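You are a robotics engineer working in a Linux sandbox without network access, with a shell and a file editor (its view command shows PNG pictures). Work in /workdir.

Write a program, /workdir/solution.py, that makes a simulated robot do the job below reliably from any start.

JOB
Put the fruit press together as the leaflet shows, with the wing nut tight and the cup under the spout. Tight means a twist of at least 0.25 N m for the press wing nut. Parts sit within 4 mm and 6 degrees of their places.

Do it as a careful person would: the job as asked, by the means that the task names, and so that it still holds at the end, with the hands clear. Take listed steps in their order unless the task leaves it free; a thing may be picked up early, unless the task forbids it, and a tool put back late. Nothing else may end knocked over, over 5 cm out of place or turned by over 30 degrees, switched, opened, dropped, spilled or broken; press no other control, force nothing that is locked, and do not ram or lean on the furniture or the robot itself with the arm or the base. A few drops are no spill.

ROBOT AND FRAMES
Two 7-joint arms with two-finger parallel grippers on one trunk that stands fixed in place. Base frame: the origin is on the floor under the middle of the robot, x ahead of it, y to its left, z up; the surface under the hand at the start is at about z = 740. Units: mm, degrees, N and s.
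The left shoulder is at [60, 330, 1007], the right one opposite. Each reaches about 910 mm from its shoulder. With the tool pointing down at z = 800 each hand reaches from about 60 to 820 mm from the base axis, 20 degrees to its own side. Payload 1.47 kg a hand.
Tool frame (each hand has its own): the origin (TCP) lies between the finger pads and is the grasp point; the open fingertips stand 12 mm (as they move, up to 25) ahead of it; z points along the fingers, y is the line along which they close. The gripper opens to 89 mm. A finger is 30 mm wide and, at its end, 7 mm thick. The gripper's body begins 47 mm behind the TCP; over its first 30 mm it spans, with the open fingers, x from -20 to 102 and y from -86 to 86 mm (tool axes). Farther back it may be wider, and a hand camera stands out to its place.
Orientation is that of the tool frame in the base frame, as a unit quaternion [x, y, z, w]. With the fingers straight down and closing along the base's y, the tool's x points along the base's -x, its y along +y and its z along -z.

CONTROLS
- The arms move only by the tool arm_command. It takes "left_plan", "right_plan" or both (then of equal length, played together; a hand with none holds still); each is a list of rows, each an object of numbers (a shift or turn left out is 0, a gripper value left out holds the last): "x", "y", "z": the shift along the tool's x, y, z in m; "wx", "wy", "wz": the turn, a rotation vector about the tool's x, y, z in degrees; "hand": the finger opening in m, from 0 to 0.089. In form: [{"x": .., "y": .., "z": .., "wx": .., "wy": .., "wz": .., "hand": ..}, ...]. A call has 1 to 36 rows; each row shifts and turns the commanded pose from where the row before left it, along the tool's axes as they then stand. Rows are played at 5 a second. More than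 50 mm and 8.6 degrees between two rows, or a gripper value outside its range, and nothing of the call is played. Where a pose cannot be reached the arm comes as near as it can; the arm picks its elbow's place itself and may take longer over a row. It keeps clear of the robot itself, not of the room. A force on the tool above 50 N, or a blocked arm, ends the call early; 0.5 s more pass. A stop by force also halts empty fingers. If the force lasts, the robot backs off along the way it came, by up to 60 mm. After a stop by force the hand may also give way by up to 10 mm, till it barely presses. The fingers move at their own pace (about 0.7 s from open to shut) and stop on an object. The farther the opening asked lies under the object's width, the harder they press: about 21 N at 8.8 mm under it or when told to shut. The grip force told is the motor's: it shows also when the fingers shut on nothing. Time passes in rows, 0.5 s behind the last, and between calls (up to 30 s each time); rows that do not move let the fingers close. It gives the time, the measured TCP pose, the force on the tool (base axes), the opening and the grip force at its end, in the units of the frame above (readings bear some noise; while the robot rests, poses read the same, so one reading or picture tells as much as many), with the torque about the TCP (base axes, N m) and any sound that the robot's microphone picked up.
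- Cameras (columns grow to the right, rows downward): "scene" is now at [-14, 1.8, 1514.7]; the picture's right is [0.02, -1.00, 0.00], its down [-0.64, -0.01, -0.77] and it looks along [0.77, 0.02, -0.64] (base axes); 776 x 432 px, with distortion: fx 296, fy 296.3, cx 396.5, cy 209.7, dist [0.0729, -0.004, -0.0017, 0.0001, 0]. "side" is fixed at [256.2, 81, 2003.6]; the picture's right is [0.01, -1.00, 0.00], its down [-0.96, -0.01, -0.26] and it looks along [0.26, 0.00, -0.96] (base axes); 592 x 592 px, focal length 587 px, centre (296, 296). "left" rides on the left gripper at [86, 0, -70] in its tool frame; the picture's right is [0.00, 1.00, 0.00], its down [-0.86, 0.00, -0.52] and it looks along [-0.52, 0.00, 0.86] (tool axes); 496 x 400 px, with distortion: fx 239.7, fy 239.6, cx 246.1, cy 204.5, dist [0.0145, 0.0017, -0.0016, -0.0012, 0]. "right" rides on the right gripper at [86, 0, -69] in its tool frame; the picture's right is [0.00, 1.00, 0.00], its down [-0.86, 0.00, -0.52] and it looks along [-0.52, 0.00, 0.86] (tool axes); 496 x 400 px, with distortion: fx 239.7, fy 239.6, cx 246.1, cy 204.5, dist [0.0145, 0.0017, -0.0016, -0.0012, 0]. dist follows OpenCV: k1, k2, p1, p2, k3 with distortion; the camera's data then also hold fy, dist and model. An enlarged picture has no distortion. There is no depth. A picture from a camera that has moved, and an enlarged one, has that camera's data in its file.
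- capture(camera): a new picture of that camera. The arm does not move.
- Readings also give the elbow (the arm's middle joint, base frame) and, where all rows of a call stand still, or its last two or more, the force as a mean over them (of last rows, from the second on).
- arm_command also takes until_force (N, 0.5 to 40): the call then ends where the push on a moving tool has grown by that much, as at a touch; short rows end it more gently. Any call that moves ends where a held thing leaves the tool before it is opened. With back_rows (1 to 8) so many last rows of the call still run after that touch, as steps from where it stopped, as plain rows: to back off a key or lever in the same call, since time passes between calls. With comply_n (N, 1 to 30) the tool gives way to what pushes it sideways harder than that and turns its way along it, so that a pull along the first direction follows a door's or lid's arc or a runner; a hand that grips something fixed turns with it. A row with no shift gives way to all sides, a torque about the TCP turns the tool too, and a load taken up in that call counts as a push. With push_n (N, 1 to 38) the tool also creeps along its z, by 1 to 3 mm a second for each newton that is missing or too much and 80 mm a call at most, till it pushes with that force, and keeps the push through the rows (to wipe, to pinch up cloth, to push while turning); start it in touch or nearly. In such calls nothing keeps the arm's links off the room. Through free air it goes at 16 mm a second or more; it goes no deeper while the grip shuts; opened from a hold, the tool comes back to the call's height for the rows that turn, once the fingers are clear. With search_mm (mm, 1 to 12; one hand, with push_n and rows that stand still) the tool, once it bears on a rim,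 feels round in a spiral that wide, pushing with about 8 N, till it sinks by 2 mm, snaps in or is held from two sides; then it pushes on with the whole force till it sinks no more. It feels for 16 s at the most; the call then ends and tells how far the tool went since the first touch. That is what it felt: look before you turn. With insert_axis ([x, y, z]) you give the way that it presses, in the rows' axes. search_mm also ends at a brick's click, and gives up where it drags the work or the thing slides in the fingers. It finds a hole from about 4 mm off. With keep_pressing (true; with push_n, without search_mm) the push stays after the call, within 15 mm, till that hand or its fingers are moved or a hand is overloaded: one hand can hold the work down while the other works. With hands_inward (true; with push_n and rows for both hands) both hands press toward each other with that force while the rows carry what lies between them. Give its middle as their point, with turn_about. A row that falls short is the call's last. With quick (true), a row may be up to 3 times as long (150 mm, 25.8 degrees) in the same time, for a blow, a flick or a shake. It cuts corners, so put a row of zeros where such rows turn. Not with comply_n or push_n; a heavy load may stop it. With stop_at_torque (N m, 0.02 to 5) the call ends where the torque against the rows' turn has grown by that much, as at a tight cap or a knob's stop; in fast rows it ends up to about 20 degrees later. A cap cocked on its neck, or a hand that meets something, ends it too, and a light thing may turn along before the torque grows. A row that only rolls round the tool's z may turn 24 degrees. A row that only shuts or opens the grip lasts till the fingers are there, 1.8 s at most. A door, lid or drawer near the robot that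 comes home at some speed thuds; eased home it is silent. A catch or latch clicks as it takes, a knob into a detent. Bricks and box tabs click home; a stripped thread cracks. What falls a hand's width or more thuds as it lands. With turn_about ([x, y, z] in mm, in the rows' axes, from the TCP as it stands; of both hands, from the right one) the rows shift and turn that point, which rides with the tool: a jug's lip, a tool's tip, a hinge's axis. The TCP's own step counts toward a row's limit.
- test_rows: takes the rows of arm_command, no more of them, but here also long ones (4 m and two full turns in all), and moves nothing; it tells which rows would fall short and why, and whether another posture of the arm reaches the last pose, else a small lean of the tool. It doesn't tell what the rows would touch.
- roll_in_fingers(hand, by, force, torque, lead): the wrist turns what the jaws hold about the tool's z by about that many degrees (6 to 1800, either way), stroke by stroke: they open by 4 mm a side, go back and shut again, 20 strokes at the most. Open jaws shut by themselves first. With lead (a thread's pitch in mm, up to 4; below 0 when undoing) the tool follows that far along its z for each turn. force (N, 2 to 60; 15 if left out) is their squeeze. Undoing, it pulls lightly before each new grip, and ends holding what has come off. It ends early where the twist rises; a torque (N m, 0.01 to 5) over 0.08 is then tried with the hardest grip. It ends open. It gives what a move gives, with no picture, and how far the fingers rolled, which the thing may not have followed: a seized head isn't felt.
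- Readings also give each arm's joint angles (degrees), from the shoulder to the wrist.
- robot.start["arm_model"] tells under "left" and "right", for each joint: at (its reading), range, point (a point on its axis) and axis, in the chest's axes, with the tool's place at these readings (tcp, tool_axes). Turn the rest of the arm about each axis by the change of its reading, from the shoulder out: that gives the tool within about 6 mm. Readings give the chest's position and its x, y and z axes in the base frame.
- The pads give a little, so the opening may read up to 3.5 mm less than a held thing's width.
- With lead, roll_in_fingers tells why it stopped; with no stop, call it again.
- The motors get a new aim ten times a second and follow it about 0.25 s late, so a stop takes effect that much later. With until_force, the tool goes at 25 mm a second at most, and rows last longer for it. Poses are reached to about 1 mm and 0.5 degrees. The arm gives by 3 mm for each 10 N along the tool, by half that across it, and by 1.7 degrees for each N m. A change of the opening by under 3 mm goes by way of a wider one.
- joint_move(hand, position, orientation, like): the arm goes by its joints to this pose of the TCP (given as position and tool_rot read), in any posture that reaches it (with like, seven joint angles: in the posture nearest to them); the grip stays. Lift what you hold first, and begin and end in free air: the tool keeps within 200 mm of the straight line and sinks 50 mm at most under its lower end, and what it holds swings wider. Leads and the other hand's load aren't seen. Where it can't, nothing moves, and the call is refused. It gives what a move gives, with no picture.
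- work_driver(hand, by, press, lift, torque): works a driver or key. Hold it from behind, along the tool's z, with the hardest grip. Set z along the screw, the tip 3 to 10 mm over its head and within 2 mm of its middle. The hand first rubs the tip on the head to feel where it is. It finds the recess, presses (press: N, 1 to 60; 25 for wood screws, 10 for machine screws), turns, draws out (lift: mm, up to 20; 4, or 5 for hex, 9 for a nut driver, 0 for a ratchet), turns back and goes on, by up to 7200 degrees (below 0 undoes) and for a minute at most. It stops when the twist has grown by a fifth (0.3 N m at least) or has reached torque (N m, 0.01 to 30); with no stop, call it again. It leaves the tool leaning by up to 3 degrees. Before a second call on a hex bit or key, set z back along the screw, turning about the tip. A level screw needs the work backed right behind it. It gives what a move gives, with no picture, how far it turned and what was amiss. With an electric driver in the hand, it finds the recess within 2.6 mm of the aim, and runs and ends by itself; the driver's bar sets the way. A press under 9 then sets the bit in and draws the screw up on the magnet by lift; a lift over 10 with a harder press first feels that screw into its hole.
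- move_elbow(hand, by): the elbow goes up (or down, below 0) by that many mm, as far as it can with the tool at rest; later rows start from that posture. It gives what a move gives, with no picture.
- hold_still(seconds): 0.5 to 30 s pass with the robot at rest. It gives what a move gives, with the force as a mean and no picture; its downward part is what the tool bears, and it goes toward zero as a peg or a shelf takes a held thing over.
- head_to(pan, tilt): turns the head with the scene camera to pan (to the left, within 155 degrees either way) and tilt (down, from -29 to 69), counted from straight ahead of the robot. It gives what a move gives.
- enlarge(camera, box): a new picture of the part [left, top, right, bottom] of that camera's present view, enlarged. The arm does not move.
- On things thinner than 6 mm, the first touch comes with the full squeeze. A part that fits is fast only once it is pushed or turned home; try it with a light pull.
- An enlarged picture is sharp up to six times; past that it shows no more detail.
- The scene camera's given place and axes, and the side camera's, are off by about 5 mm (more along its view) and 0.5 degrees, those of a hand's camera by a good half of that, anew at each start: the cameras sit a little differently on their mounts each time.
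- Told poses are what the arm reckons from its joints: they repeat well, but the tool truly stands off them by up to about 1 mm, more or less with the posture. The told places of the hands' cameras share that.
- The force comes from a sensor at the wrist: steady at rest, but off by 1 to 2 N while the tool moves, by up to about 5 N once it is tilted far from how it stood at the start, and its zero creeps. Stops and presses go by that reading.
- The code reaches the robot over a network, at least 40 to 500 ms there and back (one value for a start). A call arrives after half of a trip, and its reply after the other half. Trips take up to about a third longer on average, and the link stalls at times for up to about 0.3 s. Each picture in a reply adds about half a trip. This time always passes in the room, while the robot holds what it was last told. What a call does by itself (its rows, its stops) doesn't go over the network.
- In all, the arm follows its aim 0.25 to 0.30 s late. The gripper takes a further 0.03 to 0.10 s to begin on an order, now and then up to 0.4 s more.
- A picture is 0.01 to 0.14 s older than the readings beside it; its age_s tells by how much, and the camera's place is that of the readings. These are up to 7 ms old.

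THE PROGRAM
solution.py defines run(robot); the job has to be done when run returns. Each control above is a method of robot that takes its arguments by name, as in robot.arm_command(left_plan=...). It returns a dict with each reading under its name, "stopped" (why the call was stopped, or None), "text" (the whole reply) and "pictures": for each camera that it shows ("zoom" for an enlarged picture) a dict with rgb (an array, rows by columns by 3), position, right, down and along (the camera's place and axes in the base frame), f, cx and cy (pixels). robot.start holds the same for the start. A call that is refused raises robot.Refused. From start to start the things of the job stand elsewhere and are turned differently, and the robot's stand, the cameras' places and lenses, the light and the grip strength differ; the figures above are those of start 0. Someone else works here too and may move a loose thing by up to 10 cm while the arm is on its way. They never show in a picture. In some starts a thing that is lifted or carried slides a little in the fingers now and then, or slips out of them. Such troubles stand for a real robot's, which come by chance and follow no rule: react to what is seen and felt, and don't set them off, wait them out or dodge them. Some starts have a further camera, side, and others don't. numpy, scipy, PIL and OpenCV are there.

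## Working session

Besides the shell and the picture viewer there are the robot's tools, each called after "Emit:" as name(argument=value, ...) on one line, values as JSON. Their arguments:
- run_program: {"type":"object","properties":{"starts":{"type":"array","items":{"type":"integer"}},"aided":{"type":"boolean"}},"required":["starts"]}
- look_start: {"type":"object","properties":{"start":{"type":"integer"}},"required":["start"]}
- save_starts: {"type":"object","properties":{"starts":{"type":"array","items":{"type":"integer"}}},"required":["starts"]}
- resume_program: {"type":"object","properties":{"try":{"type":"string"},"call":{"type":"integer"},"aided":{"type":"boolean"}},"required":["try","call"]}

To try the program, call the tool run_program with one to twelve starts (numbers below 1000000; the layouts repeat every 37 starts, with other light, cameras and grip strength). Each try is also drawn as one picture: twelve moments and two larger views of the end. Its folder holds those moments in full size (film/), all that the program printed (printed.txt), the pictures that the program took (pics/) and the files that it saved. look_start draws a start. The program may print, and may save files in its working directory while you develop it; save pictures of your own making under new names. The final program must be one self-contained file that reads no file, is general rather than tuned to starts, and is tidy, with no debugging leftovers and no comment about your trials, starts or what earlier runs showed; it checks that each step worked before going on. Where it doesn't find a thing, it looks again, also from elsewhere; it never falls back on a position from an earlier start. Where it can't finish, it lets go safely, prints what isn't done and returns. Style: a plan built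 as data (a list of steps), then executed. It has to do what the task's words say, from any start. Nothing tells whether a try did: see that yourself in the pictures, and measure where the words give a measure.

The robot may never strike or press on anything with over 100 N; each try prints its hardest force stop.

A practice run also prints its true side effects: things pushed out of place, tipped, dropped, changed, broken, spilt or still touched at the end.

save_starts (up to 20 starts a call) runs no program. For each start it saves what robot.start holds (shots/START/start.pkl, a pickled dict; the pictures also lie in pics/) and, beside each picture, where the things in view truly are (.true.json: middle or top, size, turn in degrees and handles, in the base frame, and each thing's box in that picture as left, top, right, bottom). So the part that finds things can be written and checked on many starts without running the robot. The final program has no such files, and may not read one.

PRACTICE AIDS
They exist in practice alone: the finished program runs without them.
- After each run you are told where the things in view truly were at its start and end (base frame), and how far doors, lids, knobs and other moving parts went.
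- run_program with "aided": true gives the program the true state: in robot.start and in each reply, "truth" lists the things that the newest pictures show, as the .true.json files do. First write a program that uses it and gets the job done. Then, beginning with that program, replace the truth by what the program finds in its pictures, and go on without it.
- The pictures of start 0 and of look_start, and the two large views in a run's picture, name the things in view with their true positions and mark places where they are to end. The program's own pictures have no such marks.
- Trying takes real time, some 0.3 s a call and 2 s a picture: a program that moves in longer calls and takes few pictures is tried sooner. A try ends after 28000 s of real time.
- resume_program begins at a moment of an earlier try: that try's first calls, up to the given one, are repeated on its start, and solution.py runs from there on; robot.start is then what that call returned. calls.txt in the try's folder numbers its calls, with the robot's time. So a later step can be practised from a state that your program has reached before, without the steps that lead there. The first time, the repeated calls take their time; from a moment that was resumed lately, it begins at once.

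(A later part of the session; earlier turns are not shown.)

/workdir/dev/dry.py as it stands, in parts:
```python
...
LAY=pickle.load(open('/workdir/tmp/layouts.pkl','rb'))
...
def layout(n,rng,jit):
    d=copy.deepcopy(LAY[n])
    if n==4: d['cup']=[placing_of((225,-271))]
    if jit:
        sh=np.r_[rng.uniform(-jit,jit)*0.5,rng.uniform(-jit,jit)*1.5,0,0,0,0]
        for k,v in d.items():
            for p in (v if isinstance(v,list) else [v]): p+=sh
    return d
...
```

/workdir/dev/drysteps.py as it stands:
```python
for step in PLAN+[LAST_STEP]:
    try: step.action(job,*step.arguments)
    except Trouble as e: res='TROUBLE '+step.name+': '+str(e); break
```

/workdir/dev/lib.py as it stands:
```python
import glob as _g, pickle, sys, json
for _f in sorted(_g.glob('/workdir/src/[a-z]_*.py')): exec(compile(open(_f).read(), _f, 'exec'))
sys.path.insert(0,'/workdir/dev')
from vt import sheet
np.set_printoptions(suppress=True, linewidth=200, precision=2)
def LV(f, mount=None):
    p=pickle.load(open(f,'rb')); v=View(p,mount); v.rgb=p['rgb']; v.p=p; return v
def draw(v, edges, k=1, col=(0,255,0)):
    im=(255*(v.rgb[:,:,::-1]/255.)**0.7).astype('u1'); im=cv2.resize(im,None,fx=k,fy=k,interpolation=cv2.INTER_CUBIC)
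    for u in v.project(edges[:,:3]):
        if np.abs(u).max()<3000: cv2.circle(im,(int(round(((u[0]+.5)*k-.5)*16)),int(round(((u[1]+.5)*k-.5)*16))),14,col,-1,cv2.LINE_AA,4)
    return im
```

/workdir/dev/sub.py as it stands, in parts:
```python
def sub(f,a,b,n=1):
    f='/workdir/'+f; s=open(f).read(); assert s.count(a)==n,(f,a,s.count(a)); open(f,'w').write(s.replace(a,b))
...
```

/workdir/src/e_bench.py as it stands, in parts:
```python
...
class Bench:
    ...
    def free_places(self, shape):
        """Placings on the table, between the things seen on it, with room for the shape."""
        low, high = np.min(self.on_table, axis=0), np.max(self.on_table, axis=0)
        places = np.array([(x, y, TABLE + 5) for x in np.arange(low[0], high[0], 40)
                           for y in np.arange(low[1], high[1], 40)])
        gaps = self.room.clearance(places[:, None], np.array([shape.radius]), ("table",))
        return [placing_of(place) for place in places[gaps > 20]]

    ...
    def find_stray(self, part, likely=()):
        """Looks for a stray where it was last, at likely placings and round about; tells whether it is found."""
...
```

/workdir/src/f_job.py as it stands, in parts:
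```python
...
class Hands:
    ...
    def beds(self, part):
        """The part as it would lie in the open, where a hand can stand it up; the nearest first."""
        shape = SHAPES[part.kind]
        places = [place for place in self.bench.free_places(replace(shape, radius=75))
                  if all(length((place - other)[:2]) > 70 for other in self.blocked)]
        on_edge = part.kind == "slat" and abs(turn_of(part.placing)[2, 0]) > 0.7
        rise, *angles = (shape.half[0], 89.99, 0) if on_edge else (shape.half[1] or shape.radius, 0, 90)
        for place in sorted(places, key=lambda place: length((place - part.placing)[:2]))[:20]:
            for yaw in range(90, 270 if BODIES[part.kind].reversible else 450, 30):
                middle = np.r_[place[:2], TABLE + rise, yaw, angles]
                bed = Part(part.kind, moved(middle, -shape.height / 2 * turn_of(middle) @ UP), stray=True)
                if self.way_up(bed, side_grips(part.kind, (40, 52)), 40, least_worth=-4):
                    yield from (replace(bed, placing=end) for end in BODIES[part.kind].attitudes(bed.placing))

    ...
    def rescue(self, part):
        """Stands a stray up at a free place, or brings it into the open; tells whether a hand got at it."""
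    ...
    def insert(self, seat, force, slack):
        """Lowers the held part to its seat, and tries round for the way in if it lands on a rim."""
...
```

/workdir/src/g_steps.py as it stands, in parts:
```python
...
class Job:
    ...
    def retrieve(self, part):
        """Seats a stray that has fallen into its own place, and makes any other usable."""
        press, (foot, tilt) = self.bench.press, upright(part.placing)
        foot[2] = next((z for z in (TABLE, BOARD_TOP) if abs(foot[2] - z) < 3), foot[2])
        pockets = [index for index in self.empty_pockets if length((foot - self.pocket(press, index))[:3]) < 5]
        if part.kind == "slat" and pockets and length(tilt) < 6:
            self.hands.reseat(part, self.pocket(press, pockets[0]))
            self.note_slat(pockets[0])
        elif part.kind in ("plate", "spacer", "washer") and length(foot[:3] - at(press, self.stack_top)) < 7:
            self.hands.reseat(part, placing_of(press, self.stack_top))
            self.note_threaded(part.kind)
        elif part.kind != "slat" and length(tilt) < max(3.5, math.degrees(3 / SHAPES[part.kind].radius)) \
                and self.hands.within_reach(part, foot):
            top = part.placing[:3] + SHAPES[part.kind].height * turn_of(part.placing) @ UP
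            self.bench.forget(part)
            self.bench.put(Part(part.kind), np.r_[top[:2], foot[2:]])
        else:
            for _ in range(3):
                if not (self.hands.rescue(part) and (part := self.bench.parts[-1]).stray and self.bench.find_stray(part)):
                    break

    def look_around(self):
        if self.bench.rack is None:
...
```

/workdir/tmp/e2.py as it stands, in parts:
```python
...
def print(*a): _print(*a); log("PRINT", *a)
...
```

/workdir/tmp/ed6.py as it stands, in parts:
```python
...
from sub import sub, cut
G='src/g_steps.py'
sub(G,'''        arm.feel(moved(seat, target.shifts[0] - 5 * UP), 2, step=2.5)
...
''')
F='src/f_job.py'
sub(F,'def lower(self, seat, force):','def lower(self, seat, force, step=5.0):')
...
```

```bash
cd /workdir; cat src/c_view.py
```

```text
# ---------------------------------------------------------------------------- pictures

class View:
    """A picture with the camera that took it."""

    def __init__(self, picture, mount=None):
        self.image = np.log(np.ascontiguousarray(picture["rgb"], np.float32) + 12)
        self.size = np.array(self.image.shape[1::-1])
        tint = (self.image - self.image.mean(-1, keepdims=True)).reshape(-1, 3)
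        greyish = tint[length(tint) < 0.2]
        if len(greyish):
            self.image -= np.median(greyish, axis=0)
        self.focal = np.array([picture["f"], picture.get("fy", picture["f"])])
        self.centre = np.array([picture["cx"], picture["cy"]])
        self.distortion = picture.get("dist")
        axes = np.array([picture["right"], picture["down"], picture["along"]], float).T
        self.told = np.array(picture["position"], float), Rotation.from_matrix(axes).as_matrix()
        self.remount(np.zeros(6) if mount is None else mount)

    def remount(self, mount):
        """Corrects the told camera by a shift and a turn along its own axes."""
        eye, axes = self.told
        self.eye = eye + axes @ mount[:3]
        self.axes = axes @ Rotation.from_rotvec(mount[3:], degrees=True).as_matrix()

    def project(self, points):
        local = (points - self.eye) @ self.axes
        depth = np.maximum(local[..., 2], 1e-3)
        x, y = np.clip(local[..., 0] / depth, -3, 3), np.clip(local[..., 1] / depth, -3, 3)
        if self.distortion is not None:
            k1, k2, p1, p2 = self.distortion[:4]
            r2 = x * x + y * y
            gain = 1 + k1 * r2 + k2 * r2 * r2
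            x, y = (x * gain + 2 * p1 * x * y + p2 * (r2 + 2 * x * x),
                    y * gain + p1 * (r2 + 2 * y * y) + 2 * p2 * x * y)
        return np.stack([x, y], -1) * self.focal + self.centre

    def shows(self, points, border=2):
        pixels = self.project(points)
        return ((pixels >= border) & (pixels <= self.size - 1 - border)).all(-1)

    def grain(self, point):
        """The size of a pixel at that point."""
        return float(length(point - self.eye) / self.focal[0])

    def colours(self, points, blur=0.0):
        """Logarithmic, white-balanced colours at a grid of points."""
        pixels = self.project(points).astype(np.float32)
        image = cv2.GaussianBlur(self.image, (0, 0), blur) if blur > 0.5 else self.image
        return cv2.remap(image, pixels[..., 0], pixels[..., 1], cv2.INTER_LINEAR,
                         borderMode=cv2.BORDER_REPLICATE)

    def box_round(self, points):
        """A box for enlarge that holds these points."""
        pixels = np.clip(self.project(points), 0, self.size)
        half = self.size * np.clip((np.ptp(pixels, axis=0) / self.size).max(), 1 / 6, 1) / 2
        middle = np.clip((pixels.max(0) + pixels.min(0)) / 2, half, self.size - half)
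        return [int(round(edge)) for edge in (*(middle - half), *(middle + half))]


# An outline is an array of edge points, one a row: point, tangent, normal and shade. The shade is
# the change of colour to expect along the normal. A placing is an array [x, y, z, yaw, pitch, roll]
# of a part's foot, upright at zero.

ANY = np.zeros(3)
LIGHTER = np.array([0.4, 0.35, 0.25])
REDDER = np.array([0.8, -0.1, -0.7])
DARKER, GREYER = -LIGHTER, -REDDER


def circle(radius, z, shade=ANY, spacing=3.0):
    angles = np.linspace(0, 360, int(np.clip(2 * np.pi * radius / spacing, 24, 90)), endpoint=False)
    out = heading(angles)
    return np.c_[radius * out + z * UP, heading(angles + 90), out, np.tile(shade, (len(out), 1))]


def band(inner, outer, z):
    return np.vstack([circle(radius, z) for radius in np.linspace(inner, outer, 4)])


def line(start, end, normal, shade=ANY, spacing=4.0):
    start, end = np.array(start, float), np.array(end, float)
    points = np.linspace(start, end, max(2, round(length(end - start) / spacing) + 1))
    return np.c_[points, np.tile([*unit(end - start), *normal, *shade], (len(points), 1))]


def rectangle(half_x, half_y, z, shade=ANY, corner=2.5, spacing=3.0, end_spacing=None):
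    x, y = half_x - corner, half_y - corner
    return np.vstack([edge for s in (1, -1) for edge in (
        line((-x, s * half_y, z), (x, s * half_y, z), (0, s, 0), shade, spacing),
        line((s * half_x, -y, z), (s * half_x, y, z), (s, 0, 0), shade, end_spacing or spacing))])


def facing(edges, eye):
    """The edges whose wall is turned toward the eye."""
    return edges[dot(edges[:, 6:9], unit(eye - edges[:, :3])) > 0.06]


def averted(edges, eye):
    return edges[dot(edges[:, 6:9], unit(eye - edges[:, :3])) <= 0.06]


def placing_of(place, z=TABLE, yaw=0.0):
    return np.array([place[0], place[1], z, yaw, 0.0, 0.0])


def turn_of(placing):
    return Rotation.from_euler("ZYX", placing[3:], degrees=True).as_matrix()


def upright(placing):
    """The placing set upright, and the rotation vector that tilts it back."""
    turn = turn_of(placing)
    tilt = unit(np.cross(UP, turn[:, 2])) * angle_between(UP, turn[:, 2])
    yaw = bearing(Rotation.from_rotvec(-tilt, degrees=True).apply(turn[:, 0]))
    return placing_of(placing, placing[2], placing[3] + wrap(yaw - placing[3])), tilt


def levelled(placing):
    """A lying placing, rolled about its own z till its x or its y is level."""
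    turn = turn_of(placing) @ turn_of(placing_of((0, 0), 0, wrap(bearing(turn_of(placing)[2]), 90)))
    return np.r_[placing[:3], Rotation.from_matrix(turn).as_euler("ZYX", degrees=True)]


def placed(edges, placing):
    turn = turn_of(placing).T
    return np.c_[edges[:, :3] @ turn + placing[:3], edges[:, 3:6] @ turn, edges[:, 6:9] @ turn, edges[:, 9:]]


def seen_from(outline, placing, view):
    """The part's edges, in its own frame, that this view should show."""
    edges = outline((view.eye - placing[:3]) @ turn_of(placing))
    return edges[view.shows(placed(edges, placing)[:, :3], border=5)]


def trace(view, edges, span):
    """For each edge point, the ray (camera axes) to the clearest edge near it, and its contrast."""
    points, tangents, normals, shades = edges[:, :3], edges[:, 3:6], edges[:, 6:9], edges[:, None, 9:]
    width = max(view.grain(points.mean(0)), span / 10)
    across = np.arange(-math.ceil(2 * span / width) - 5, math.ceil(2 * span / width) + 6) * width / 2
    colours = np.mean([view.colours((points + along * tangents)[:, None] + across[:, None] * normals[:, None])
                       for along in np.linspace(-1.2, 1.2, 5)], axis=0)
    slope = gaussian_filter1d(colours, 1.8, axis=1, order=1)[:, 4:-4] * 4.5
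    across = across[4:-4]
    contrast = np.where(shades.any(-1), dot(shades, slope), length(slope) / math.sqrt(3))
    before, middle, after = contrast[:, :-2], contrast[:, 1:-1], contrast[:, 2:]
    peaks = np.where((middle >= before) & (middle > after), np.maximum(middle, 0), 0)
    best = np.arange(len(edges)), np.argmax(np.sqrt(peaks) * np.exp(-(across[1:-1] / span) ** 2), axis=1)
    bend = np.minimum(before[best] + after[best] - 2 * middle[best], -1e-6)
    offset = across[1:-1][best[1]] + np.clip((before[best] - after[best]) / (2 * bend), -1, 1) * width / 2
    return unit(points + offset[:, None] * normals - view.eye) @ view.axes, peaks[best]


def fit(views, outline, guess, freedom, spans=(3.0, 1.5, 0.8), mount=None):
    """Fits an outline to the pictures.

    freedom tells how far the placing may be off, along its own heading and in its angles. With
    mount, the views' camera mount is fitted too. Gives the placing, the share of the edges that
    were found in place, and the mount.
    """
    scale = np.r_[freedom, np.zeros(6) if mount is None else (2.5, 2.5, 3.5, 0.35, 0.35, 0.35)]
    free = scale > 0
    flat = turn_of(guess * [1, 1, 1, 1, 0, 0])

    def unpack(values):
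        change = np.zeros(12)
        change[free] = values * scale[free]
        for view in views if mount is not None else ():
            view.remount(mount + change[6:])
        return guess + np.r_[flat @ change[:3], change[3:6]], change[6:]

    def misses(values, matches):
        placing, gaps = unpack(values)[0], []
        for view, edges, rays in matches:
            edges = placed(edges, placing)
            gaps.append(dot(edges[:, :3] - view.eye, unit(np.cross(rays @ view.axes.T, edges[:, 3:6]))))
        return np.concatenate(gaps)

    def errors(values, matches, span):
        gaps = misses(values, matches) / (0.3 * span)
        return np.r_[np.sign(gaps) * np.sqrt(np.log1p(gaps ** 2)), values]

    values = np.zeros(free.sum())
    for span in spans:
        placing, matches, expected = unpack(values)[0], [], 0
        for view in views:
            edges = seen_from(outline, placing, view)
            expected += len(edges)
            if len(edges):
                rays, contrast = trace(view, placed(edges, placing), span)
                matches.append((view, edges[contrast > 0.04], rays[contrast > 0.04]))
        if sum(len(edges) for _, edges, _ in matches) < 12:
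            return guess, 0.0, mount
        values = least_squares(errors, values, args=(matches, span), max_nfev=25).x
    share = (np.abs(misses(values, matches)) < 0.5).sum() / expected
    placing, change = unpack(values)
    return placing, share, None if mount is None else mount + change


def best_fit(view, outline, guess, freedom, spans, shifts):
    """The placing and share of the best of the fits that start on a grid round the guess."""
    starts = [guess + np.r_[turn_of(guess) @ [x, y, 0], 0, 0, 0] for x in shifts for y in shifts]
    return max((fit([view], outline, start, freedom, spans)[:2] for start in starts), key=lambda found: found[1])


def ramp(value, zero, one):
    return np.clip((value - zero) / (one - zero), 0, 1)


def layers_of(colours, surround, blur=0.7, faint=0.003):
    """From 0 to 1, how far each pixel has a colour or stands out from its surround; and its edges,
    as a vector at twice the angle of their normal."""
    warmth, redness = colours[..., 0] - colours[..., 2], colours[..., 0] - colours[..., 1]
    hue, light = redness / np.maximum(warmth, 0.1), colours.mean(-1)
    relief = light - cv2.blur(light, (round(surround),) * 2)
    red = ramp(redness, 0.4, 0.7) * ramp(hue, 0.65, 0.85)
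    wood = ramp(warmth, 0.14, 0.28) * (1 - red)
    dx, dy = np.gradient(cv2.GaussianBlur(colours, (0, 0), blur), axis=(0, 1))
    power = dot(dx, dx) + dot(dy, dy) + faint
    return {"red": red, "wood": wood, "pale": wood * ramp(hue, 0.5, 0.4),
            "grey": ramp(np.ptp(colours, axis=-1), 0.45, 0.25),
            "dark": ramp(relief, -0.25, -0.65), "bright": ramp(relief, 0.03, 0.22),
            "square": (dot(dx, dx) - dot(dy, dy)) / power, "skew": 2 * dot(dx, dy) / power}


class Plan:
    """A view redrawn from above at one height, as layers that marks can be slid over."""

    def __init__(self, view, centre, z, half, step):
        xs, ys = (np.arange(-reach, reach + step, step) for reach in np.broadcast_to(half, 2))
        self.points = np.stack(np.broadcast_arrays(centre[0] + xs[:, None], centre[1] + ys, z), -1)
        self.step = step
        self.seen = view.shows(self.points)
        self.layers = layers_of(view.colours(self.points, 0.5 * step / view.grain(at(centre, z))), 110 / step)

    def total(self, layer, marks, weights=1.0):
        """At each place, the sum of a layer over these marks, set off from that place."""
        if layer == "edge":
            double = 2 * np.radians(bearing(marks[:, 6:9]))
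            return self.total("square", marks, np.cos(double)) + self.total("skew", marks, np.sin(double))
        values = 1 - self.layers[layer[4:]] if layer.startswith("not ") else self.layers[layer]
        cells = np.round(marks[:, :2] / self.step).astype(int)
        reach = np.abs(cells).max(0)
        kernel = np.zeros(2 * reach + 1, np.float32)
        np.add.at(kernel, tuple((cells + reach).T), weights)
        return cv2.filter2D((values * self.seen).astype(np.float32), -1, kernel, borderType=cv2.BORDER_CONSTANT)


def sightings(view, shape, centre, half, z=TABLE, strictness=1.0, apart=None):
    """The placings near the centre at which the view shows the shape's marks, with their scores."""
    size = max(length(marks[:, :2]).max() for _, marks in shape.marks)
    step = max(2.0, size / 55)
    levels = {level for _, marks in shape.marks for level in marks[:, 2].round()}
    plans = {level: Plan(view, centre, z + level, np.add(half, size), step) for level in levels}
    scores = []
    for yaw in shape.yaws:
        score = 1.0
        for layer, marks in shape.marks:
            turned, heights = placed(marks, placing_of((0, 0), 0, yaw)), marks[:, 2].round()
            total = sum(plans[level].total(layer, turned[heights == level]) for level in set(heights))
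            score = score * np.maximum(total / len(marks), 0)
        scores.append(score)
    points, best = next(iter(plans.values())).points[..., :2], np.max(scores, axis=0)
    best *= (np.abs(points - centre[:2]) <= half).all(-1)
    found = []
    while best.max() > strictness * shape.least_score:
        cell = np.unravel_index(best.argmax(), best.shape)
        yaw = shape.yaws[np.argmax([score[cell] for score in scores])]
        found.append((best[cell], placing_of(points[cell], z, yaw)))
        best *= length(points - points[cell]) > (apart or 1.5 * shape.radius)
    return found
```

```bash
cd /workdir; cat src/c_z_shapes.py src/c_zz_strays.py; cat src/[a-z]_*.py > tmp/final.py; awk 'length>120{print FILENAME":"FNR": "length}' src/*.py; python3 -m pyflakes tmp/final.py; python3 -m pycodestyle --max-line-length=120 tmp/final.py | head
```

```text
# ---------------------------------------------------------------------------- the things

@dataclass
class Shape:
    """A thing's size and looks: an outline to measure it by, marks (layer, points) to find it by."""
    radius: float
    height: float
    outline: Callable
    marks: list
    least_score: float
    yaws: Sequence = (0.0,)
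    half: tuple = (0.0, 0.0)

    def extent(self, placing):
        """Points on the thing's outside."""
        rims = [rectangle(*self.half, z, corner=0, spacing=8) if any(self.half) else circle(self.radius, z)[::2]
                for z in np.linspace(0, self.height, 2 + int(self.height // 50))]
        return placed(np.vstack(rims), placing)[:, :3]

    def solid(self, placing):
        if np.any(placing[4:]):
            points = self.extent(placing)
            middle, sides, yaw = cv2.minAreaRect(points[:, :2].astype(np.float32))
            return Prism(middle, points[:, 2].max(), half=np.divide(sides, 2), yaw=yaw)
        radius = 0.0 if any(self.half) else self.radius
        return Prism(placing, placing[2] + self.height, radius, self.half, placing[3])


def drum(radius, low, high, eye, shade=ANY):
    """The edges of an upright cylinder; the shade is that of its silhouette."""
    top = circle(radius, high, shade)
    return np.vstack([averted(top, eye), facing(circle(radius, low, shade), eye),
                      facing(circle(radius - 0.4, high, DARKER), eye)])


def plate_outline(eye):
    return np.vstack([drum(57, 0, 15, eye, GREYER), circle(25.2, 40), circle(7.4, 40, LIGHTER, 1.5)])


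def spacer_outline(eye):
    return np.vstack([drum(26, 0, 30, eye, GREYER), circle(7.2, 28, LIGHTER, 1.5)])


def hoop_outline(eye):
    inner_top, inner_foot = circle(58, 14.5, REDDER), circle(58, 0, REDDER)
    return np.vstack([drum(83, 0, 14.5, eye, GREYER), facing(inner_top, eye), averted(inner_foot, eye)])


def washer_outline(eye):
    return np.vstack([circle(22.9, 11.3), circle(9, 12.3, spacing=1.5)])


def cup_outline(eye):
    return np.vstack([circle(27.2, 52, DARKER), circle(23.5, 52, LIGHTER)])


def mark_outline(eye):
    """The black ring on the board that marks the cup's place."""
    return np.vstack([circle(28.8, 0, DARKER), circle(30.6, 0, LIGHTER)])


def nut_outline(eye):
    hub, foot = circle(16.4, 24.3, LIGHTER, 2), circle(16.4, 0, LIGHTER, 2)
    edges = [averted(hub[np.abs(hub[:, 1]) > 9], eye), facing(foot[np.abs(foot[:, 1]) > 9], eye),
             circle(7.1, 24.3, LIGHTER, 1.5)]
    for z, seen in ((30.5, averted), (8.7, facing)):
        wings = rectangle(45.5, 4.5, z, LIGHTER, end_spacing=1.5)
        edges.append(seen(wings[np.abs(wings[:, 0]) > 20], eye))
    return np.vstack(edges)


def slat_outline(eye):
    sides = [line((14.5 * u, 5 * v, 60), (14.5 * u, 5 * v, 110), unit(np.array([u, v, 0.0])), spacing=5)
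             for u in (1, -1) for v in (1, -1) if (u * eye[0] > 14.5) != (v * eye[1] > 5)]
    chamfer = rectangle(14.5, 5, 113.5, corner=1.5, spacing=2.5, end_spacing=0.9)
    chamfer = chamfer[dot(chamfer[:, 6:9] + UP, unit(eye - chamfer[:, :3])) > 0.25]
    return np.vstack([rectangle(13, 3.5, 115, corner=1.5, spacing=2.5, end_spacing=0.5), chamfer, *sides])


def rack_outline(eye):
    return np.vstack([averted(rectangle(120.8, 88.5, 19, GREYER), eye),
                      facing(rectangle(120.8, 88.5, 0, GREYER), eye)])


def ring_outline(eye):
    """The ring of pockets, the tray's rim and the spindle's tip, with the foot on the table."""
    side = np.vstack([line((79.6, -17, 94.2), (79.6, 17, 94.2), (1, 0, 0), DARKER),
                      line((60.35, -12, 94.2), (60.35, 12, 94.2), (1, 0, 0), LIGHTER)])
    return np.vstack([*(placed(side, placing_of((0, 0), 0, 30 * k)) for k in range(12)),
                      circle(4.9, SPINDLE_TOP - TABLE, DARKER)])


def tray_outline(eye):
    return np.vstack([ring_outline(eye), averted(circle(100, 88.3, GREYER), eye)])


def leaflet_edges(grow, shade=ANY):
    heights = np.linspace(20, 240, 5)
    sides = [line((0.577 * z - 4, s * (211 + grow), z), (0.577 * z + 4, s * (211 + grow), z), (0, s, 0), shade)
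             for z in heights for s in (1, -1)]
    ends = [line((0.577 * z, -200, z), (0.577 * z, 200, z), (s, 0, 0), shade, 25)
            for z, s in ((2 - grow, -1), (260 + grow, 1))]
    return np.vstack(sides + ends)


WING = line((20, 0, 24), (40, 0, 24), (0, 1, 0))
NUT_PLAN = nut_outline(1000 * UP) * [1, 1, 0, *[1] * 9] + [0, 0, 24, *[0] * 9]
BOARD_CENTRE = placing_of((37.5, 0), 0)
SHAPES = {
    "tray": Shape(100, 235, tray_outline, [
        ("red", band(15, 50, 88)), ("red", band(60, 92, 88)), ("not red", band(122, 130, 88)),
        ("edge", circle(99, 88))], 0.3),
    "board": Shape(200, 16, None, [
        ("wood", line((168, -90, 16), (168, 90, 16), (1, 0, 0))),
        ("not wood", placed(rectangle(152, 115, 16), BOARD_CENTRE)),
        ("edge", placed(rectangle(142.5, 105, 16), BOARD_CENTRE))], 0.05, range(0, 360, 2)),
    "plate": Shape(57, 40, plate_outline, [
        ("wood", band(10, 50, 15)), ("not pale", band(10, 50, 15)), ("not wood", band(70, 76, 15)),
        ("edge", np.vstack([circle(57, 15), circle(25, 40), circle(7.5, 40)]))], 0.28),
    "spacer": Shape(26, 30, spacer_outline, [
        ("pale", band(12, 22, 30)), ("not bright", band(0, 4, 30)),
        ("edge", circle(26, 30)), ("edge", circle(8, 30))], 0.52),
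    "hoop": Shape(83, 15, hoop_outline, [
        ("red", band(62, 79, 15)), ("not red", band(5, 38, 15)),
        ("edge", np.vstack([circle(83, 15), circle(58, 15)]))], 0.4),
    "washer": Shape(22.5, 12, washer_outline, [
        ("grey", band(10, 21, 12)), ("not dark", band(12, 19, 12)),
        ("edge", circle(22.3, 12)), ("edge", circle(8, 12))], 0.36),
    "cup": Shape(27, 52, cup_outline, [
        ("grey", band(5, 25, 52)), ("bright", circle(25.5, 52)),
        ("edge", np.vstack([circle(28, 52), circle(23, 52)]))], 0.55),
    "mark": Shape(31, 0, mark_outline, [
        ("dark", circle(29.7, 0)), ("not dark", circle(24, 0)), ("wood", circle(24, 0))], 0.15),
    "nut": Shape(46, 32, nut_outline, [
        ("dark", band(4, 13, 24)), ("grey", band(4, 13, 24)),
        ("dark", WING), ("dark", placed(WING, placing_of((0, 0), 0, 180))),
        ("not dark", rectangle(58, 36, 24)), ("edge", NUT_PLAN)], 0.38, range(0, 180, 10), (46, 17)),
    "slat": Shape(15, 115, slat_outline, [], 1.0, half=(14.5, 5)),
    "rack": Shape(150, 22, rack_outline, [
        ("wood", np.vstack([rectangle(110, 78, 19), rectangle(60, 40, 19)])),
        ("not wood", rectangle(138, 106, 19)), ("edge", rectangle(121, 88.5, 19))],
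        0.12, range(0, 180, 3), (121, 89)),
    "leaflet": Shape(230, 260, None, [
        ("bright", leaflet_edges(-8)), ("grey", leaflet_edges(-8)), ("not bright", leaflet_edges(10))],
        0.5, range(-21, 22, 3)),
}


def spot(views, shape, centre, half, z=TABLE, strictness=1.0):
    """The different placings at which the views show the shape, the clearest first."""
    found = []
    seen = [sighting for view in views for sighting in sightings(view, shape, centre, half, z, strictness)]
    for _, placing in sorted(seen, key=lambda sighting: -sighting[0]):
        if all(length(placing[:2] - other[:2]) > 1.5 * shape.radius for other in found):
            found.append(placing)
    return found


# ---------------------------------------------------------------------------- fallen parts

def block(half_x, half_y, low, high):
    """A block's edge points, one a row: point, tangent and the normals of the two faces."""
    half, axes, rows = np.array([half_x, half_y, (high - low) / 2]), np.eye(3), []
    for along, first, second in ((0, 1, 2), (1, 2, 0), (2, 0, 1)):
        for a, b in itertools.product((axes[first], -axes[first]), (axes[second], -axes[second])):
            count = math.ceil(half[along] / 5)
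            for share in (2 * np.arange(count) + 1) / count - 1:
                point = (a + b + share * axes[along]) * half + (low + high) / 2 * UP
                rows.append([*point, *axes[along], *a, *b])
    return np.array(rows)


def cylinder(radius, low, high):
    """The same for a cylinder or, with a radius below 0, for a hole."""
    rows, sign = [], np.sign(radius)
    for angle in range(0, 360, 15 if abs(radius) > 12 else 30):
        out, edge = sign * heading(angle), abs(radius) * heading(angle)
        rows += [[*edge + z * UP, *heading(angle + 90), *out, *way * UP] for z, way in ((low, -1), (high, 1))]
        if radius > 0 and high - low > 20:
            rows += [[*edge + z * UP, *UP, *heading(angle - 7.5), *heading(angle + 7.5)]
                     for z in np.linspace(low, high, 5)[1:-1]]
    return np.array(rows)


def rings(radius, *heights):
    return np.vstack([radius * heading(np.arange(0, 360, 36)) + z * UP for z in heights])


@dataclass
class Body:
    """How a part looks in any attitude: its colour, points just inside it, and its edges."""
    colour: str
    inside: np.ndarray
    edges: np.ndarray
    reversible: bool = False

    def rim(self, eyes, creases=False):
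        """For eyes in the part's own frame: which edges lie between a seen and a hidden face, or
        (with creases) between two seen faces that are square to each other."""
        points, first, second = self.edges[:, :3], self.edges[:, 6:9], self.edges[:, 9:]
        first_seen, second_seen = eyes @ first.T > dot(points, first), eyes @ second.T > dot(points, second)
        deep_in_hole = (dot(points, first) < 0) & first_seen
        creased = creases & first_seen & second_seen & (dot(first, second) < 0.5)
        return ((first_seen != second_seen) | creased) & ~deep_in_hole

    def outline(self, eye, up):
        """The edges that an eye sees, less those of the underside, which lie in shadow."""
        lit = np.minimum(self.edges[:, 6:9] @ up, self.edges[:, 9:] @ up) > -0.8
        edges = self.edges[self.rim(eye, creases=True) & lit]
        across = unit(np.cross(edges[:, 3:6], edges[:, :3] - eye))
        return np.c_[edges[:, :6], across, np.zeros_like(across)]

    def fit(self, views, guess):
        """The placing that suits the views best, and the share of the edges found there."""
        def outline(eye):
            edges = self.outline(eye @ turn_of(attitude) + middle, UP @ turn_of(attitude))
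            return placed(edges - np.r_[middle, np.zeros(9)], attitude)

        middle, attitude = self.inside.mean(0), guess * [0, 0, 0, 1, 1, 1]
        starts = [np.r_[guess[:3] + turn_of(guess) @ middle + rise * UP, 0, 0, 0] for rise in (0, -8, 6)]
        fits = [fit(views, outline, start, (3, 3, 4, 4, 4, 4), spans)
                for start in starts for spans in ((3, 1.5, 0.8), (6, 4, 2, 1, 0.8))]
        found, share, _ = max(fits, key=lambda result: result[1])
        turn = Rotation.from_matrix(turn_of(found) @ turn_of(guess))
        return np.r_[found[:3] - turn.apply(middle), turn.as_euler("ZYX", degrees=True)], share

    def attitudes(self, placing):
        """The placings that look like this one, the most upright first."""
        turn = Rotation.from_matrix(turn_of(placing) * [1, -1, -1])
        top = placing[:3] + turn_of(placing) @ UP * self.edges[:, 2].max()
        placings = [placing, np.r_[top, turn.as_euler("ZYX", degrees=True)]][:1 + self.reversible]
        return sorted(placings, key=lambda each: length(upright(each)[1]))


WINGS = block(45.5, 4.5, 8.7, 30.5)
BODIES = {
    "slat": Body("pale", np.array([(x, 0, z) for x in (-11, 0, 11) for z in np.linspace(4, 111, 8)]),
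                 block(14.5, 5, 0, 115), True),
    "spacer": Body("pale", rings(21, 5, 25), np.vstack([cylinder(26, 0, 30), cylinder(-7.2, 0, 30)]), True),
    "plate": Body("wood", np.vstack([rings(51, 6), rings(19, 35)]),
                  np.vstack([cylinder(57, 0, 15), cylinder(25, 40, 40)[1::2], cylinder(-7.4, 0, 40)])),
    "hoop": Body("red", np.vstack([rings(64, 6), rings(77, 6)]),
                 np.vstack([cylinder(83, 0, 14.5), cylinder(-58, 0, 14.5)])),
    "washer": Body("grey", rings(17, 6), np.vstack([cylinder(22.7, 0, 11.5), cylinder(-8, 0, 12)]), True),
    "cup": Body("grey", rings(23, 5, 47), np.vstack([cylinder(27, 0, 52), cylinder(-23.5, 52, 52)[1::2]])),
    "nut": Body("dark", np.array([*rings(12, 4), *((x, 0, z) for x in (-40, -26, 26, 40) for z in (14, 26))]),
                np.vstack([cylinder(16.4, 0, 24.3), WINGS[np.abs(WINGS[:, 0]) > 18]])),
}


class Evidence:
    """Rates many placings of a body at once against one view, which may show known parts too."""
    BLURS = (3.0, 1.5, 0.8)

    def __init__(self, view, body, known):
        self.view, self.body = view, body
        unknown = np.ones(view.image.shape[:2], np.float32)
        for points in known:
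            cv2.fillConvexPoly(unknown, cv2.convexHull(view.project(points).round().astype(np.int32)), 0.0)
        colour = layers_of(view.image, 70)[body.colour]
        self.colour = cv2.GaussianBlur(np.minimum(colour, 0.5 + unknown), (0, 0), 1.0)
        self.edges = {}
        for blur in self.BLURS:
            layers = layers_of(view.image, 70, blur, 0.03 / blur ** 2)
            self.edges[blur] = np.dstack([layers["square"], layers["skew"]])

    def sample(self, layer, pixels, outside):
        cells = np.clip(pixels.round().astype(int), 0, self.view.size - 1)
        values = layer[cells[..., 1], cells[..., 0]]
        values[np.abs(cells - pixels).max(-1) > 1] = outside
        return values

    def coloured(self, points):
        return self.sample(self.colour, self.view.project(points), 0.4)

    def outlined(self, feet, turns, blur):
        rim = self.body.rim(np.einsum("ni,nij->nj", self.view.eye - feet, turns))
        which, edge = np.nonzero(rim)
        points, tangents = (np.einsum("nij,nj->ni", turns[which], self.body.edges[edge, k:k + 3]) for k in (0, 3))
        pixels = self.view.project(points + feet[which])
        across, down = (self.view.project(points + feet[which] + tangents) - pixels).T
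        double = 2 * np.arctan2(-down, across)
        match = dot(self.sample(self.edges[blur], pixels, 0.0), np.c_[np.cos(double), np.sin(double)])
        return np.bincount(which, np.maximum(match, -0.2), len(feet)) / rim.sum(1)


class Search:
    """Looks in several views for a part that lies in any attitude.

    Random guesses that have the part's colour in all views are improved step by step.
    """
    HOLLOW = ("tray", "rack")

    def __init__(self, views, body, room, known):
        self.body, self.room, self.middle = body, room, body.inside.mean(0)
        self.evidence = [Evidence(view, body, known) for view in views]
        self.random = np.random.default_rng(0)

    def gaps(self, points, ignore=()):
        gaps = self.room.clearance(points.reshape(-1, 1, 3), np.zeros(1), ("unseen", *ignore))
        return gaps.reshape(points.shape[:-1])

    def rate(self, guesses, blur=None):
        """Rates guesses (middle and quaternion) by colour, free room, support and, with blur, edges."""
        turns = Rotation.from_quat(guesses[:, 3:]).as_matrix()
        feet = guesses[:, :3] - turns @ self.middle
        points = feet[:, None] + self.body.inside @ turns.transpose(0, 2, 1)
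        free = self.gaps(points, self.HOLLOW)
        afloat = np.min([free, *(self.room.things[name][0].distance(points) for name in self.HOLLOW)], axis=(0, 2))
        scores = np.mean([each.coloured(points) for each in self.evidence], axis=(0, 2))
        scores *= (free > 0.5).mean(1) ** 2 * ramp(afloat, 30, 8)
        if not self.body.reversible:
            scores *= ramp(turns[:, 2, 2], -3, 0)
        if blur is not None:
            scores *= np.mean([each.outlined(feet, turns, blur) for each in self.evidence], axis=0)
        return scores

    def scatter(self, near, reach=170.0, count=60000):
        seeds = at(near, TABLE) + self.random.uniform((-reach, -reach, 4), (reach, reach, 240), (8 * count, 3))
        seeds = seeds[np.mean([each.coloured(seeds) for each in self.evidence], axis=0) > 0.6]
        seeds = np.vstack([seeds[(self.gaps(seeds, self.HOLLOW) > 0.5) & (self.gaps(seeds) < 30)], at(near, TABLE)])
        angles = np.c_[self.random.uniform(0, 360, count), 90 * self.random.integers(0, 2, (count, 2))]
        turns = Rotation.from_euler("ZYX", self.random.normal(angles, 8), degrees=True)
        anchors = turns.apply(self.random.choice(self.body.inside, count) - self.middle)
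        guesses = np.c_[self.random.choice(seeds, count) - anchors, turns.as_quat()]
        return guesses[np.argsort(-self.rate(guesses))[:count // 4]]

    def improve(self, guesses, blur, shift, rounds):
        scores, tries = self.rate(guesses, blur), 8
        swing = 60 / self.body.inside.std(0)[[2, 2, 0]].clip(20)
        for _ in range(rounds):
            trials = np.repeat(guesses, tries, axis=0)
            nudges = self.random.normal(0, shift * self.random.uniform(0.2, 1.2, (len(trials), 1)), (len(trials), 6))
            turns = Rotation.from_quat(trials[:, 3:]) * Rotation.from_rotvec(swing * nudges[:, 3:], degrees=True)
            trials = np.c_[trials[:, :3] + nudges[:, :3] * (0.7, 0.7, 1.2), turns.as_quat()]
            rated = self.rate(trials, blur)
            best = tries * np.arange(len(guesses)) + rated.reshape(-1, tries).argmax(1)
            guesses = np.where((rated[best] > scores)[:, None], trials[best], guesses)
            scores = np.maximum(rated[best], scores)
        return guesses

    def distinct(self, guesses, blur, count, cell=15.0, crowd=6):
        """The best guesses, with only a few from each neighbourhood."""
        kept = guesses[:0]
        for guess in guesses[np.argsort(-self.rate(guesses, blur))]:
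            if len(kept) < count and (length(kept[:, :3] - guess[:3]) < cell).sum() < crowd:
                kept = np.vstack([kept, guess])
        return kept

    def placings(self, near):
        """The likely placings near this place, the best first."""
        guesses = self.scatter(near)
        for blur, count, shift, rounds in zip(Evidence.BLURS, (500, 150, 40), (4.0, 2.0, 0.8), (14, 25, 40)):
            guesses = self.improve(self.distinct(guesses, blur, count), blur, shift, rounds)
        guesses = self.distinct(guesses, blur, 3, 25, 1)
        turns = Rotation.from_quat(guesses[:, 3:])
        placings = np.c_[guesses[:, :3] - turns.apply(self.middle), turns.as_euler("ZYX", degrees=True)]
        return placings[self.rate(guesses, blur) > 0.25]
src/g_steps.py:62: 122
python3.13: No module named pyflakes
python3.13: No module named pycodestyle
```

```bash
cd /workdir; cp -r src tmp/src_037; python3 - <<'P'
import sys; sys.path.insert(0,'dev')
from sub import sub
sub('src/g_steps.py', """            for _ in range(3):
                if not (self.hands.rescue(part) and (part := self.bench.parts[-1]).stray and self.bench.find_stray(part)):
                    break
""", """            for _ in range(3):
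                reached, part = self.hands.rescue(part), self.bench.parts[-1]
                if not (reached and part.stray and self.bench.find_stray(part)):
                    break
""")
sub('src/f_job.py', """self.bench.free_places(replace(shape, radius=75))""", """self.bench.free_places(replace(shape, radius=max(50, shape.height / 2 + 18)))""")
P
cat dev/sub.py; cat dev/dryall.sh; cat src/[a-z]_*.py > tmp/final.py; awk 'length>120{print FILENAME":"FNR": "length}' src/*.py
python3 - <<'P'
import ast,re
s=open('/workdir/tmp/final.py').read(); t=ast.parse(s)
names=set()
for n in ast.walk(t):
    if isinstance(n,(ast.FunctionDef,ast.ClassDef)): names.add(n.name)
    elif isinstance(n,ast.Name) and isinstance(n.ctx,ast.Store): names.add(n.id)
    elif isinstance(n,ast.Attribute) and isinstance(n.ctx,ast.Store): names.add(n.attr)
    elif isinstance(n,ast.alias): names.add(n.asname or n.name)
    elif isinstance(n,ast.arg): names.add(n.arg)
for n in sorted(names):
    if len(re.findall(r'\b'+re.escape(n)+r'\b',s))<2: print('once',n)
# unused locals / args
for f in ast.walk(t):
    if isinstance(f,ast.FunctionDef):
        st={n.id for n in ast.walk(f) if isinstance(n,ast.Name) and isinstance(n.ctx,ast.Store)}|{a.arg for a in f.args.args}
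        ld={n.id for n in ast.walk(f) if isinstance(n,ast.Name) and isinstance(n.ctx,ast.Load)}
        u=st-ld-{'_','self'}
        if u: print(f.name,u)
P
```

```text
def sub(f,a,b,n=1):
    f='/workdir/'+f; s=open(f).read(); assert s.count(a)==n,(f,a,s.count(a)); open(f,'w').write(s.replace(a,b))
def cut(f,a,b,new):
    "replace from the start of a up to the start of b"
    f='/workdir/'+f; s=open(f).read(); assert s.count(a)==1,(f,a,s.count(a)); i=s.index(a); j=s.index(b,i) if b else len(s); open(f,'w').write(s[:i]+new+s[j:])
#!/bin/bash
cd /workdir; export OMP_NUM_THREADS=1 OPENBLAS_NUM_THREADS=1
(timeout 560 python3 dev/dry.py $1 $2 0 2 4 6 7 8 10 12 14 16 > tmp/d1.txt 2>&1 &  timeout 560 python3 dev/dry.py $1 $2 1 3 5 9 11 13 15 17 18 19 > tmp/d2.txt 2>&1; wait); sort -n tmp/d1.txt tmp/d2.txt
once run
washer_outline {'eye'}
cup_outline {'eye'}
mark_outline {'eye'}
ring_outline {'eye'}
```

```bash
cd /workdir; dev/dryall.sh 3 15 | cut -c1-200
```

```text
0 [612. 158.] ok sim778 calls336 pics52 cpu49 [2. 5.] plR+40 spR+40 spL+40 spR-25 L L L L L L L L L L L L hoR+0 waL-12 nuL-12 cuL+20
1 [ 454. -102.] ok sim727 calls317 pics52 cpu73 [3. 5.] plR+40 spR+40 spR+40 spL+0 L L L L L L L L L L L L hoR+0 waR+0 nuR+0 cuR+20
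2 [404. 290.] ok sim750 calls316 pics52 cpu65 [8. 5.] plR+40 spR+40 spR+40 spL+0 L L L L L L L L L L L L hoL+0 waR+20 nuL-12 cuL+20
3 [454. 119.] ok sim758 calls322 pics52 cpu68 [23.  5.] plR+40 spR+40 spR+40 spL+0 L L L L L L L L L L L L hoR+0 waL-12 nuL+32 cuL+20
4 [ 387. -332.] ok sim740 calls325 pics52 cpu68 [-10.   8.] plR+40 spR+40 spR+40 spR-12 R R R R R R R R R R R R hoR+0 waR+32 nuR+0 cuR+40
5 [498. 182.] ok sim772 calls329 pics52 cpu69 [11.  6.] plR+40 spR+40 spR+40 spR-12 L L L L L L L L L L L L hoR+0 waL+20 nuL+20 cuR+20
6 [410. 244.] ok sim744 calls308 pics52 cpu70 [16.  5.] plR+40 spR+40 spR+40 spL+0 L L L L L L L L L L L L hoL+0 waL+20 nuL+0 cuL+20
7 [ 669. -137.] TROUBLE start the wing nut: no hand can bring the nut to the press sim547 calls258 pics46 cpu44 [1. 0.] plR+40 spR+40 spR+40 spR+0 R-12 R-12 R R-12 R-12 R-12 R-38 L-38 L-25 L20 L32 R32
8 [405. 202.] ok sim741 calls316 pics52 cpu63 [22.  5.] plR+40 spR+40 spR+40 spR+0 L L L L L L L L L L L L hoR+0 waL-12 nuL+32 cuL+20
9 [673. -16.] ok sim833 calls362 pics53 cpu47 [-32.   7.] plR+40 spR+40 spR+40 spR-12 R32 L-38 L L L-12 L-25 L > R-38 L-38 L-12 L-12 L L-12 hoR+0 waL+20 nuL-25 cuR+20
10 [540. 214.] TROUBLE fit the hoop over the slats: no hand can bring the hoop to the press sim479 calls215 pics39 cpu43 [13. 10.] plR+40 spR+40 spL+40 spL+20 L L L L L L L L L L L-12 L20
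11 [408. 144.] ok sim756 calls319 pics52 cpu61 [32. -1.] plR+40 spR+40 spR+40 spR+0 L L L L L L L L L L L-12 L32 hoR+0 waR+0 nuL+20 cuL+20
12 [464. 331.] ok sim727 calls307 pics52 cpu64 [9. 5.] plL+40 spL+40 spL+40 spL+0 L L L L L L L L L L L L hoL+0 waL+20 nuL-12 cuL+20
13 [440. 313.] ok sim725 calls323 pics52 cpu65 [17.  8.] plR+40 spR+40 spL+40 spL-38 L L L L L L L L L L L L hoL+0 waL-12 nuL+20 cuL+20
14 [410.  81.] ok sim804 calls338 pics52 cpu62 [-32.   8.] plR+40 spL+40 spL+40 spR+0 L L L L L L L L L L L L hoR+0 waL+20 nuR+0 cuR+32
15 [497.  29.] ok sim776 calls325 pics52 cpu69 [-30.   5.] plR+40 spR+40 spR+40 spR+0 L L L L L L L L L L L L hoR+0 waL-12 nuL+20 cuR+20
17 [519. 350.] ok sim723 calls307 pics52 cpu64 [26.  8.] plL+40 spL+40 spL+40 spL+0 L L L L L L L L L L L L hoL+0 waL+0 nuL-12 cuL+20
```

```bash
cd /workdir; cat dev/dry.py
```

```text
# kinematic dry run of the planning on saved layouts (dev only): python3 dev/dry.py seed jitter starts...
exec(open('/workdir/dev/lib.py').read())
import time, copy, traceback
LAY=pickle.load(open('/workdir/tmp/layouts.pkl','rb'))
class Fake:
    class Refused(Exception): pass
    def __init__(s,n):
        s.start=pickle.load(open(f'/workdir/shots/{n}/start.pkl','rb')); s.r={k:v for k,v in s.start.items() if k!='pictures'}; s.t=0; s.calls=0; s.pics=0
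    def out(s,stopped=None):
        s.calls+=1; s.t+=0.9
        for a in s.job.bench.arms:
            s.r[a.side+'_elbow']=np.array(a.posture(a.aim[None]).balls[0,-1]); s.r[a.side+"_joint angles"]=[0]*6+[a.sign*a.posture(a.aim[None]).roll[0]]
        return dict(s.r,stopped=stopped)
    def arm_command(s,**k):
        for h in('left','right'):
            for row in k.get(h+'_plan',[]):
                R=Rotation.from_quat(s.r[h+'_tool_rot']); d=np.array([row.get(c,0) for c in 'xyz'])*1000; w=np.array([row.get('w'+c,0) for c in 'xyz'])
                assert length(d)<=50 and (length(w)<=8.6 or length(w[:2])<1e-6 and abs(w[2])<=24),(d,w)
                s.r[h+'_position']=s.r[h+'_position']+R.apply(d); s.r[h+'_tool_rot']=(R*Rotation.from_rotvec(w,degrees=True)).as_quat(); s.t+=max(0.2,length(d)/25*('until_force' in k))
                if 'hand' in row: s.r[h+'_grip_width']=row['hand']*1000 or s.w
        if k.get('until_force') in (3,6,8,10):
            for h in('left','right'):
                if h+'_plan' in k and s.job.hands.hold: s.r[h+'_position']=s.r[h+'_position']+3*UP
        if 'until_force' in k and k['until_force']==5: return s.out('pull')
        if k.get('stop_at_torque') and s.job.nut_turned>2000: s.seated=True; return s.out('torque')
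        if getattr(s,'seated',0):
            for h in('left','right'): s.r[h+'_moment']=[0,0,1.0]
        return s.out()
    def joint_move(s,hand,position,orientation,like): s.r[hand+'_position']=np.array(position); s.r[hand+'_tool_rot']=orientation; s.t+=2.5; return s.out()
    def move_elbow(s,**k): s.t-=0.9; return s.out()
def stub(job,robot,d):
    b=job.bench
    def find_press():
        job.clear_hands(); b.set_press(d['press'].copy())
    def survey():
        job.clear_hands(); b.room.things.pop('unseen',None)
        if b.rack is not None: return
        for p in d['leaflet']: b.room.things['leaflet']=[Leaflet(p,p[3])]
        b.put_rack(d['rack'].copy())
        for k in b.wanted:
            for p in d[k]: b.put(Part(k,p),p.copy())
    b.find_press=find_press; b.survey=survey
    b.spot_rack=lambda *a: []
    def inspect(kind,guess):
        pts=SHAPES[kind].extent(guess); b.look_round(pts+15*unit(pts-pts.mean(0)),True); return guess,1.0
    b.inspect=inspect
    for a in b.arms:
        def look(points=None): robot.pics+=1
        a.look=look; a.search=lambda *x:None
    g=globals()
    def spot(views,shape,centre,half,z=TABLE,strictness=1): return [np.array(centre,float).copy()]
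    g['spot']=spot; g['fit']=lambda views,outline,guess,freedom,spans=None,mount=None:(guess.copy(),1.0,mount)
    g['best_fit']=lambda view,outline,guess,*a:(guess.copy(),1.0)
    g['fit_press']=lambda views,rough:(rough.copy(),1.0,np.zeros(6))
    job.low=[99,99]
    for a in b.arms:
        def route(goal,*x,a=a):
            job.low=np.minimum(job.low,[a.ease(goal[None])[0],a.clearance(goal[None])[0]]); return Arm.route(a,goal,*x)
        a.route=route
    take=Hands.take
    def take2(hold,*a,**k):
        robot.w=hold.grip.width; job.note.append('%s%s%+d'%(hold.part.kind[:2],hold.arm.side[0].upper(),hold.grip.lean) if hold.part.kind!='slat' else '%s%s'%(hold.arm.side[0].upper(),hold.grip.lean or '')); return take(job.hands,hold,*a,**k)
    job.hands.take=take2; job.note=[]
    sd=Hands.set_down
    def sd2(s): job.note.append('>'); return sd(job.hands,s)
    job.hands.set_down=sd2
def layout(n,rng,jit):
    d=copy.deepcopy(LAY[n])
    if n==4: d['cup']=[placing_of((225,-271))]
    if jit:
        sh=np.r_[rng.uniform(-jit,jit)*0.5,rng.uniform(-jit,jit)*1.5,0,0,0,0]
        for k,v in d.items():
            for p in (v if isinstance(v,list) else [v]): p+=sh
    return d
if __name__=='__main__':
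    rng=np.random.default_rng(int(sys.argv[1]))
    for n in map(int,sys.argv[3:]):
        d=layout(n,rng,float(sys.argv[2])); robot=Fake(n); job=robot.job=Job(robot); stub(job,robot,d); t=time.time(); res='ok'
        exec(open('/workdir/dev/drysteps.py').read())
        print(n,d['press'][:2].round(),res,'sim%d calls%d pics%d cpu%d'%(robot.t,robot.calls,robot.pics,time.time()-t),job.low.round(),' '.join(job.note),flush=True)
```

```bash
cd /workdir; cat dev/drysteps.py; cat > tmp/dbg.py <<'P'
import sys
src=open('/workdir/dev/dry.py').read().split("if __name__")[0]
exec(src)
rng=np.random.default_rng(3)
order={10:[0,2,4,6,7,8,10],7:[0,2,4,6,7]}
for want in (7,10):
    rng=np.random.default_rng(3)
    for n in order[want]: d=layout(n,rng,15)
    print(want,{k:(np.round(v)[...,[0,1,3]].tolist() if len(v) else v) for k,v in d.items()})
    print('  orig press',LAY[want]['press'].round())
for n in range(20):
    d=LAY[n]; print(n,d['press'][[0,1,3]].round(),'hoop',d['hoop'][0][:2].round(),'nut',d['nut'][0][[0,1,3]].round(),'rack',d['rack'][:2].round(), 'cup', d['cup'][0][:2].round() if d['cup'] else None)
P
python3 tmp/dbg.py
```

```text
for step in PLAN+[LAST_STEP]:
    try: step.action(job,*step.arguments)
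    except Trouble as e: res='TROUBLE '+step.name+': '+str(e); break
7 {'press': [669.0, -137.0, -180.0], 'rack': [630.0, 118.0, -93.0], 'leaflet': [[814.0, -129.0, 0.0]], 'plate': [[543.0, -583.0, 0.0]], 'spacer': [[747.0, -361.0, 0.0], [525.0, -461.0, 0.0], [557.0, -293.0, 0.0]], 'hoop': [[746.0, -642.0, 0.0]], 'washer': [[477.0, 212.0, 0.0]], 'nut': [[672.0, 300.0, 150.0]], 'cup': [[455.0, -357.0, 0.0]]}
  orig press [ 666. -120.  740. -180.    0.    0.]
10 {'press': [540.0, 214.0, -110.0], 'rack': [652.0, 511.0, -83.0], 'leaflet': [[814.0, 304.0, 0.0]], 'plate': [[566.0, -246.0, 0.0]], 'spacer': [[730.0, 152.0, 0.0], [568.0, -56.0, 0.0], [764.0, 64.0, 0.0]], 'hoop': [[823.0, -89.0, 0.0]], 'washer': [[505.0, 404.0, 0.0]], 'nut': [[441.0, 491.0, 100.0]], 'cup': [[450.0, -96.0, 0.0]]}
  orig press [ 541.  210.  740. -110.    0.    0.]
0 [618. 170. -90.] hoop [ 709. -312.] nut [443. 397. 130.] rack [586. 445.] cup [450.   4.]
1 [460. -90. -90.] hoop [ 493. -528.] nut [307.  95.  50.] rack [489. 190.] cup [ 300. -322.]
2 [399. 286. -90.] hoop [ 572. -194.] nut [262. 586.   0.] rack [435. 535.] cup [449. -14.]
3 [450. 115. -91.] hoop [ 595. -352.] nut [309. 335. 120.] rack [534. 365.] cup [278. 105.]
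4 [ 393. -329.   86.] hoop [ 620. -566.] nut [332. 106. 120.] rack [508.  26.] cup None
5 [504. 185. -89.] hoop [ 669. -242.] nut [407. 611.  30.] rack [502. 430.] cup [ 342. -159.]
6 [410. 260. -90.] hoop [ 471. -222.] nut [589. 587.   0.] rack [404. 521.] cup [264.  26.]
7 [ 666. -120. -180.] hoop [ 742. -625.] nut [669. 317. 150.] rack [627. 135.] cup [ 452. -340.]
8 [407. 201. -91.] hoop [ 636. -194.] nut [306. 397.  90.] rack [482. 489.] cup [299. -65.]
9 [673.  -1. 165.] hoop [ 744. -404.] nut [420. 128.  80.] rack [697. 300.] cup [ 445. -209.]
10 [ 541.  210. -110.] hoop [824. -93.] nut [442. 487. 100.] rack [654. 507.] cup [ 451. -100.]
11 [404. 162. -90.] hoop [ 589. -278.] nut [299. 613.  30.] rack [394. 431.] cup [248. -96.]
12 [460. 310. -90.] hoop [ 621. -100.] nut [305. 634. 160.] rack [478. 583.] cup [256.  -8.]
13 [442. 312. -93.] hoop [ 615. -157.] nut [319. 541.  10.] rack [529. 618.] cup [280. 162.]
14 [413.  74. -99.] hoop [ 482. -403.] nut [296. 263. 100.] rack [477. 351.] cup [ 301. -410.]
15 [ 498.   25. -101.] hoop [ 553. -448.] nut [273.  50.  30.] rack [435. 314.] cup [ 290. -223.]
16 [493. 207. -88.] hoop [ 514. -258.] nut [272. 566.  90.] rack [439. 509.] cup [443. -69.]
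17 [516. 329. -96.] hoop [ 555. -150.] nut [305. 574. 170.] rack [457. 582.] cup [330.  77.]
18 [ 672.   34. -166.] hoop [ 749. -431.] nut [425. 117. 110.] rack [545. 330.] cup [ 440. -190.]
19 [517. 183. -91.] hoop [ 572. -198.] nut [378. 387. 150.] rack [573. 445.] cup [327.   9.]
```

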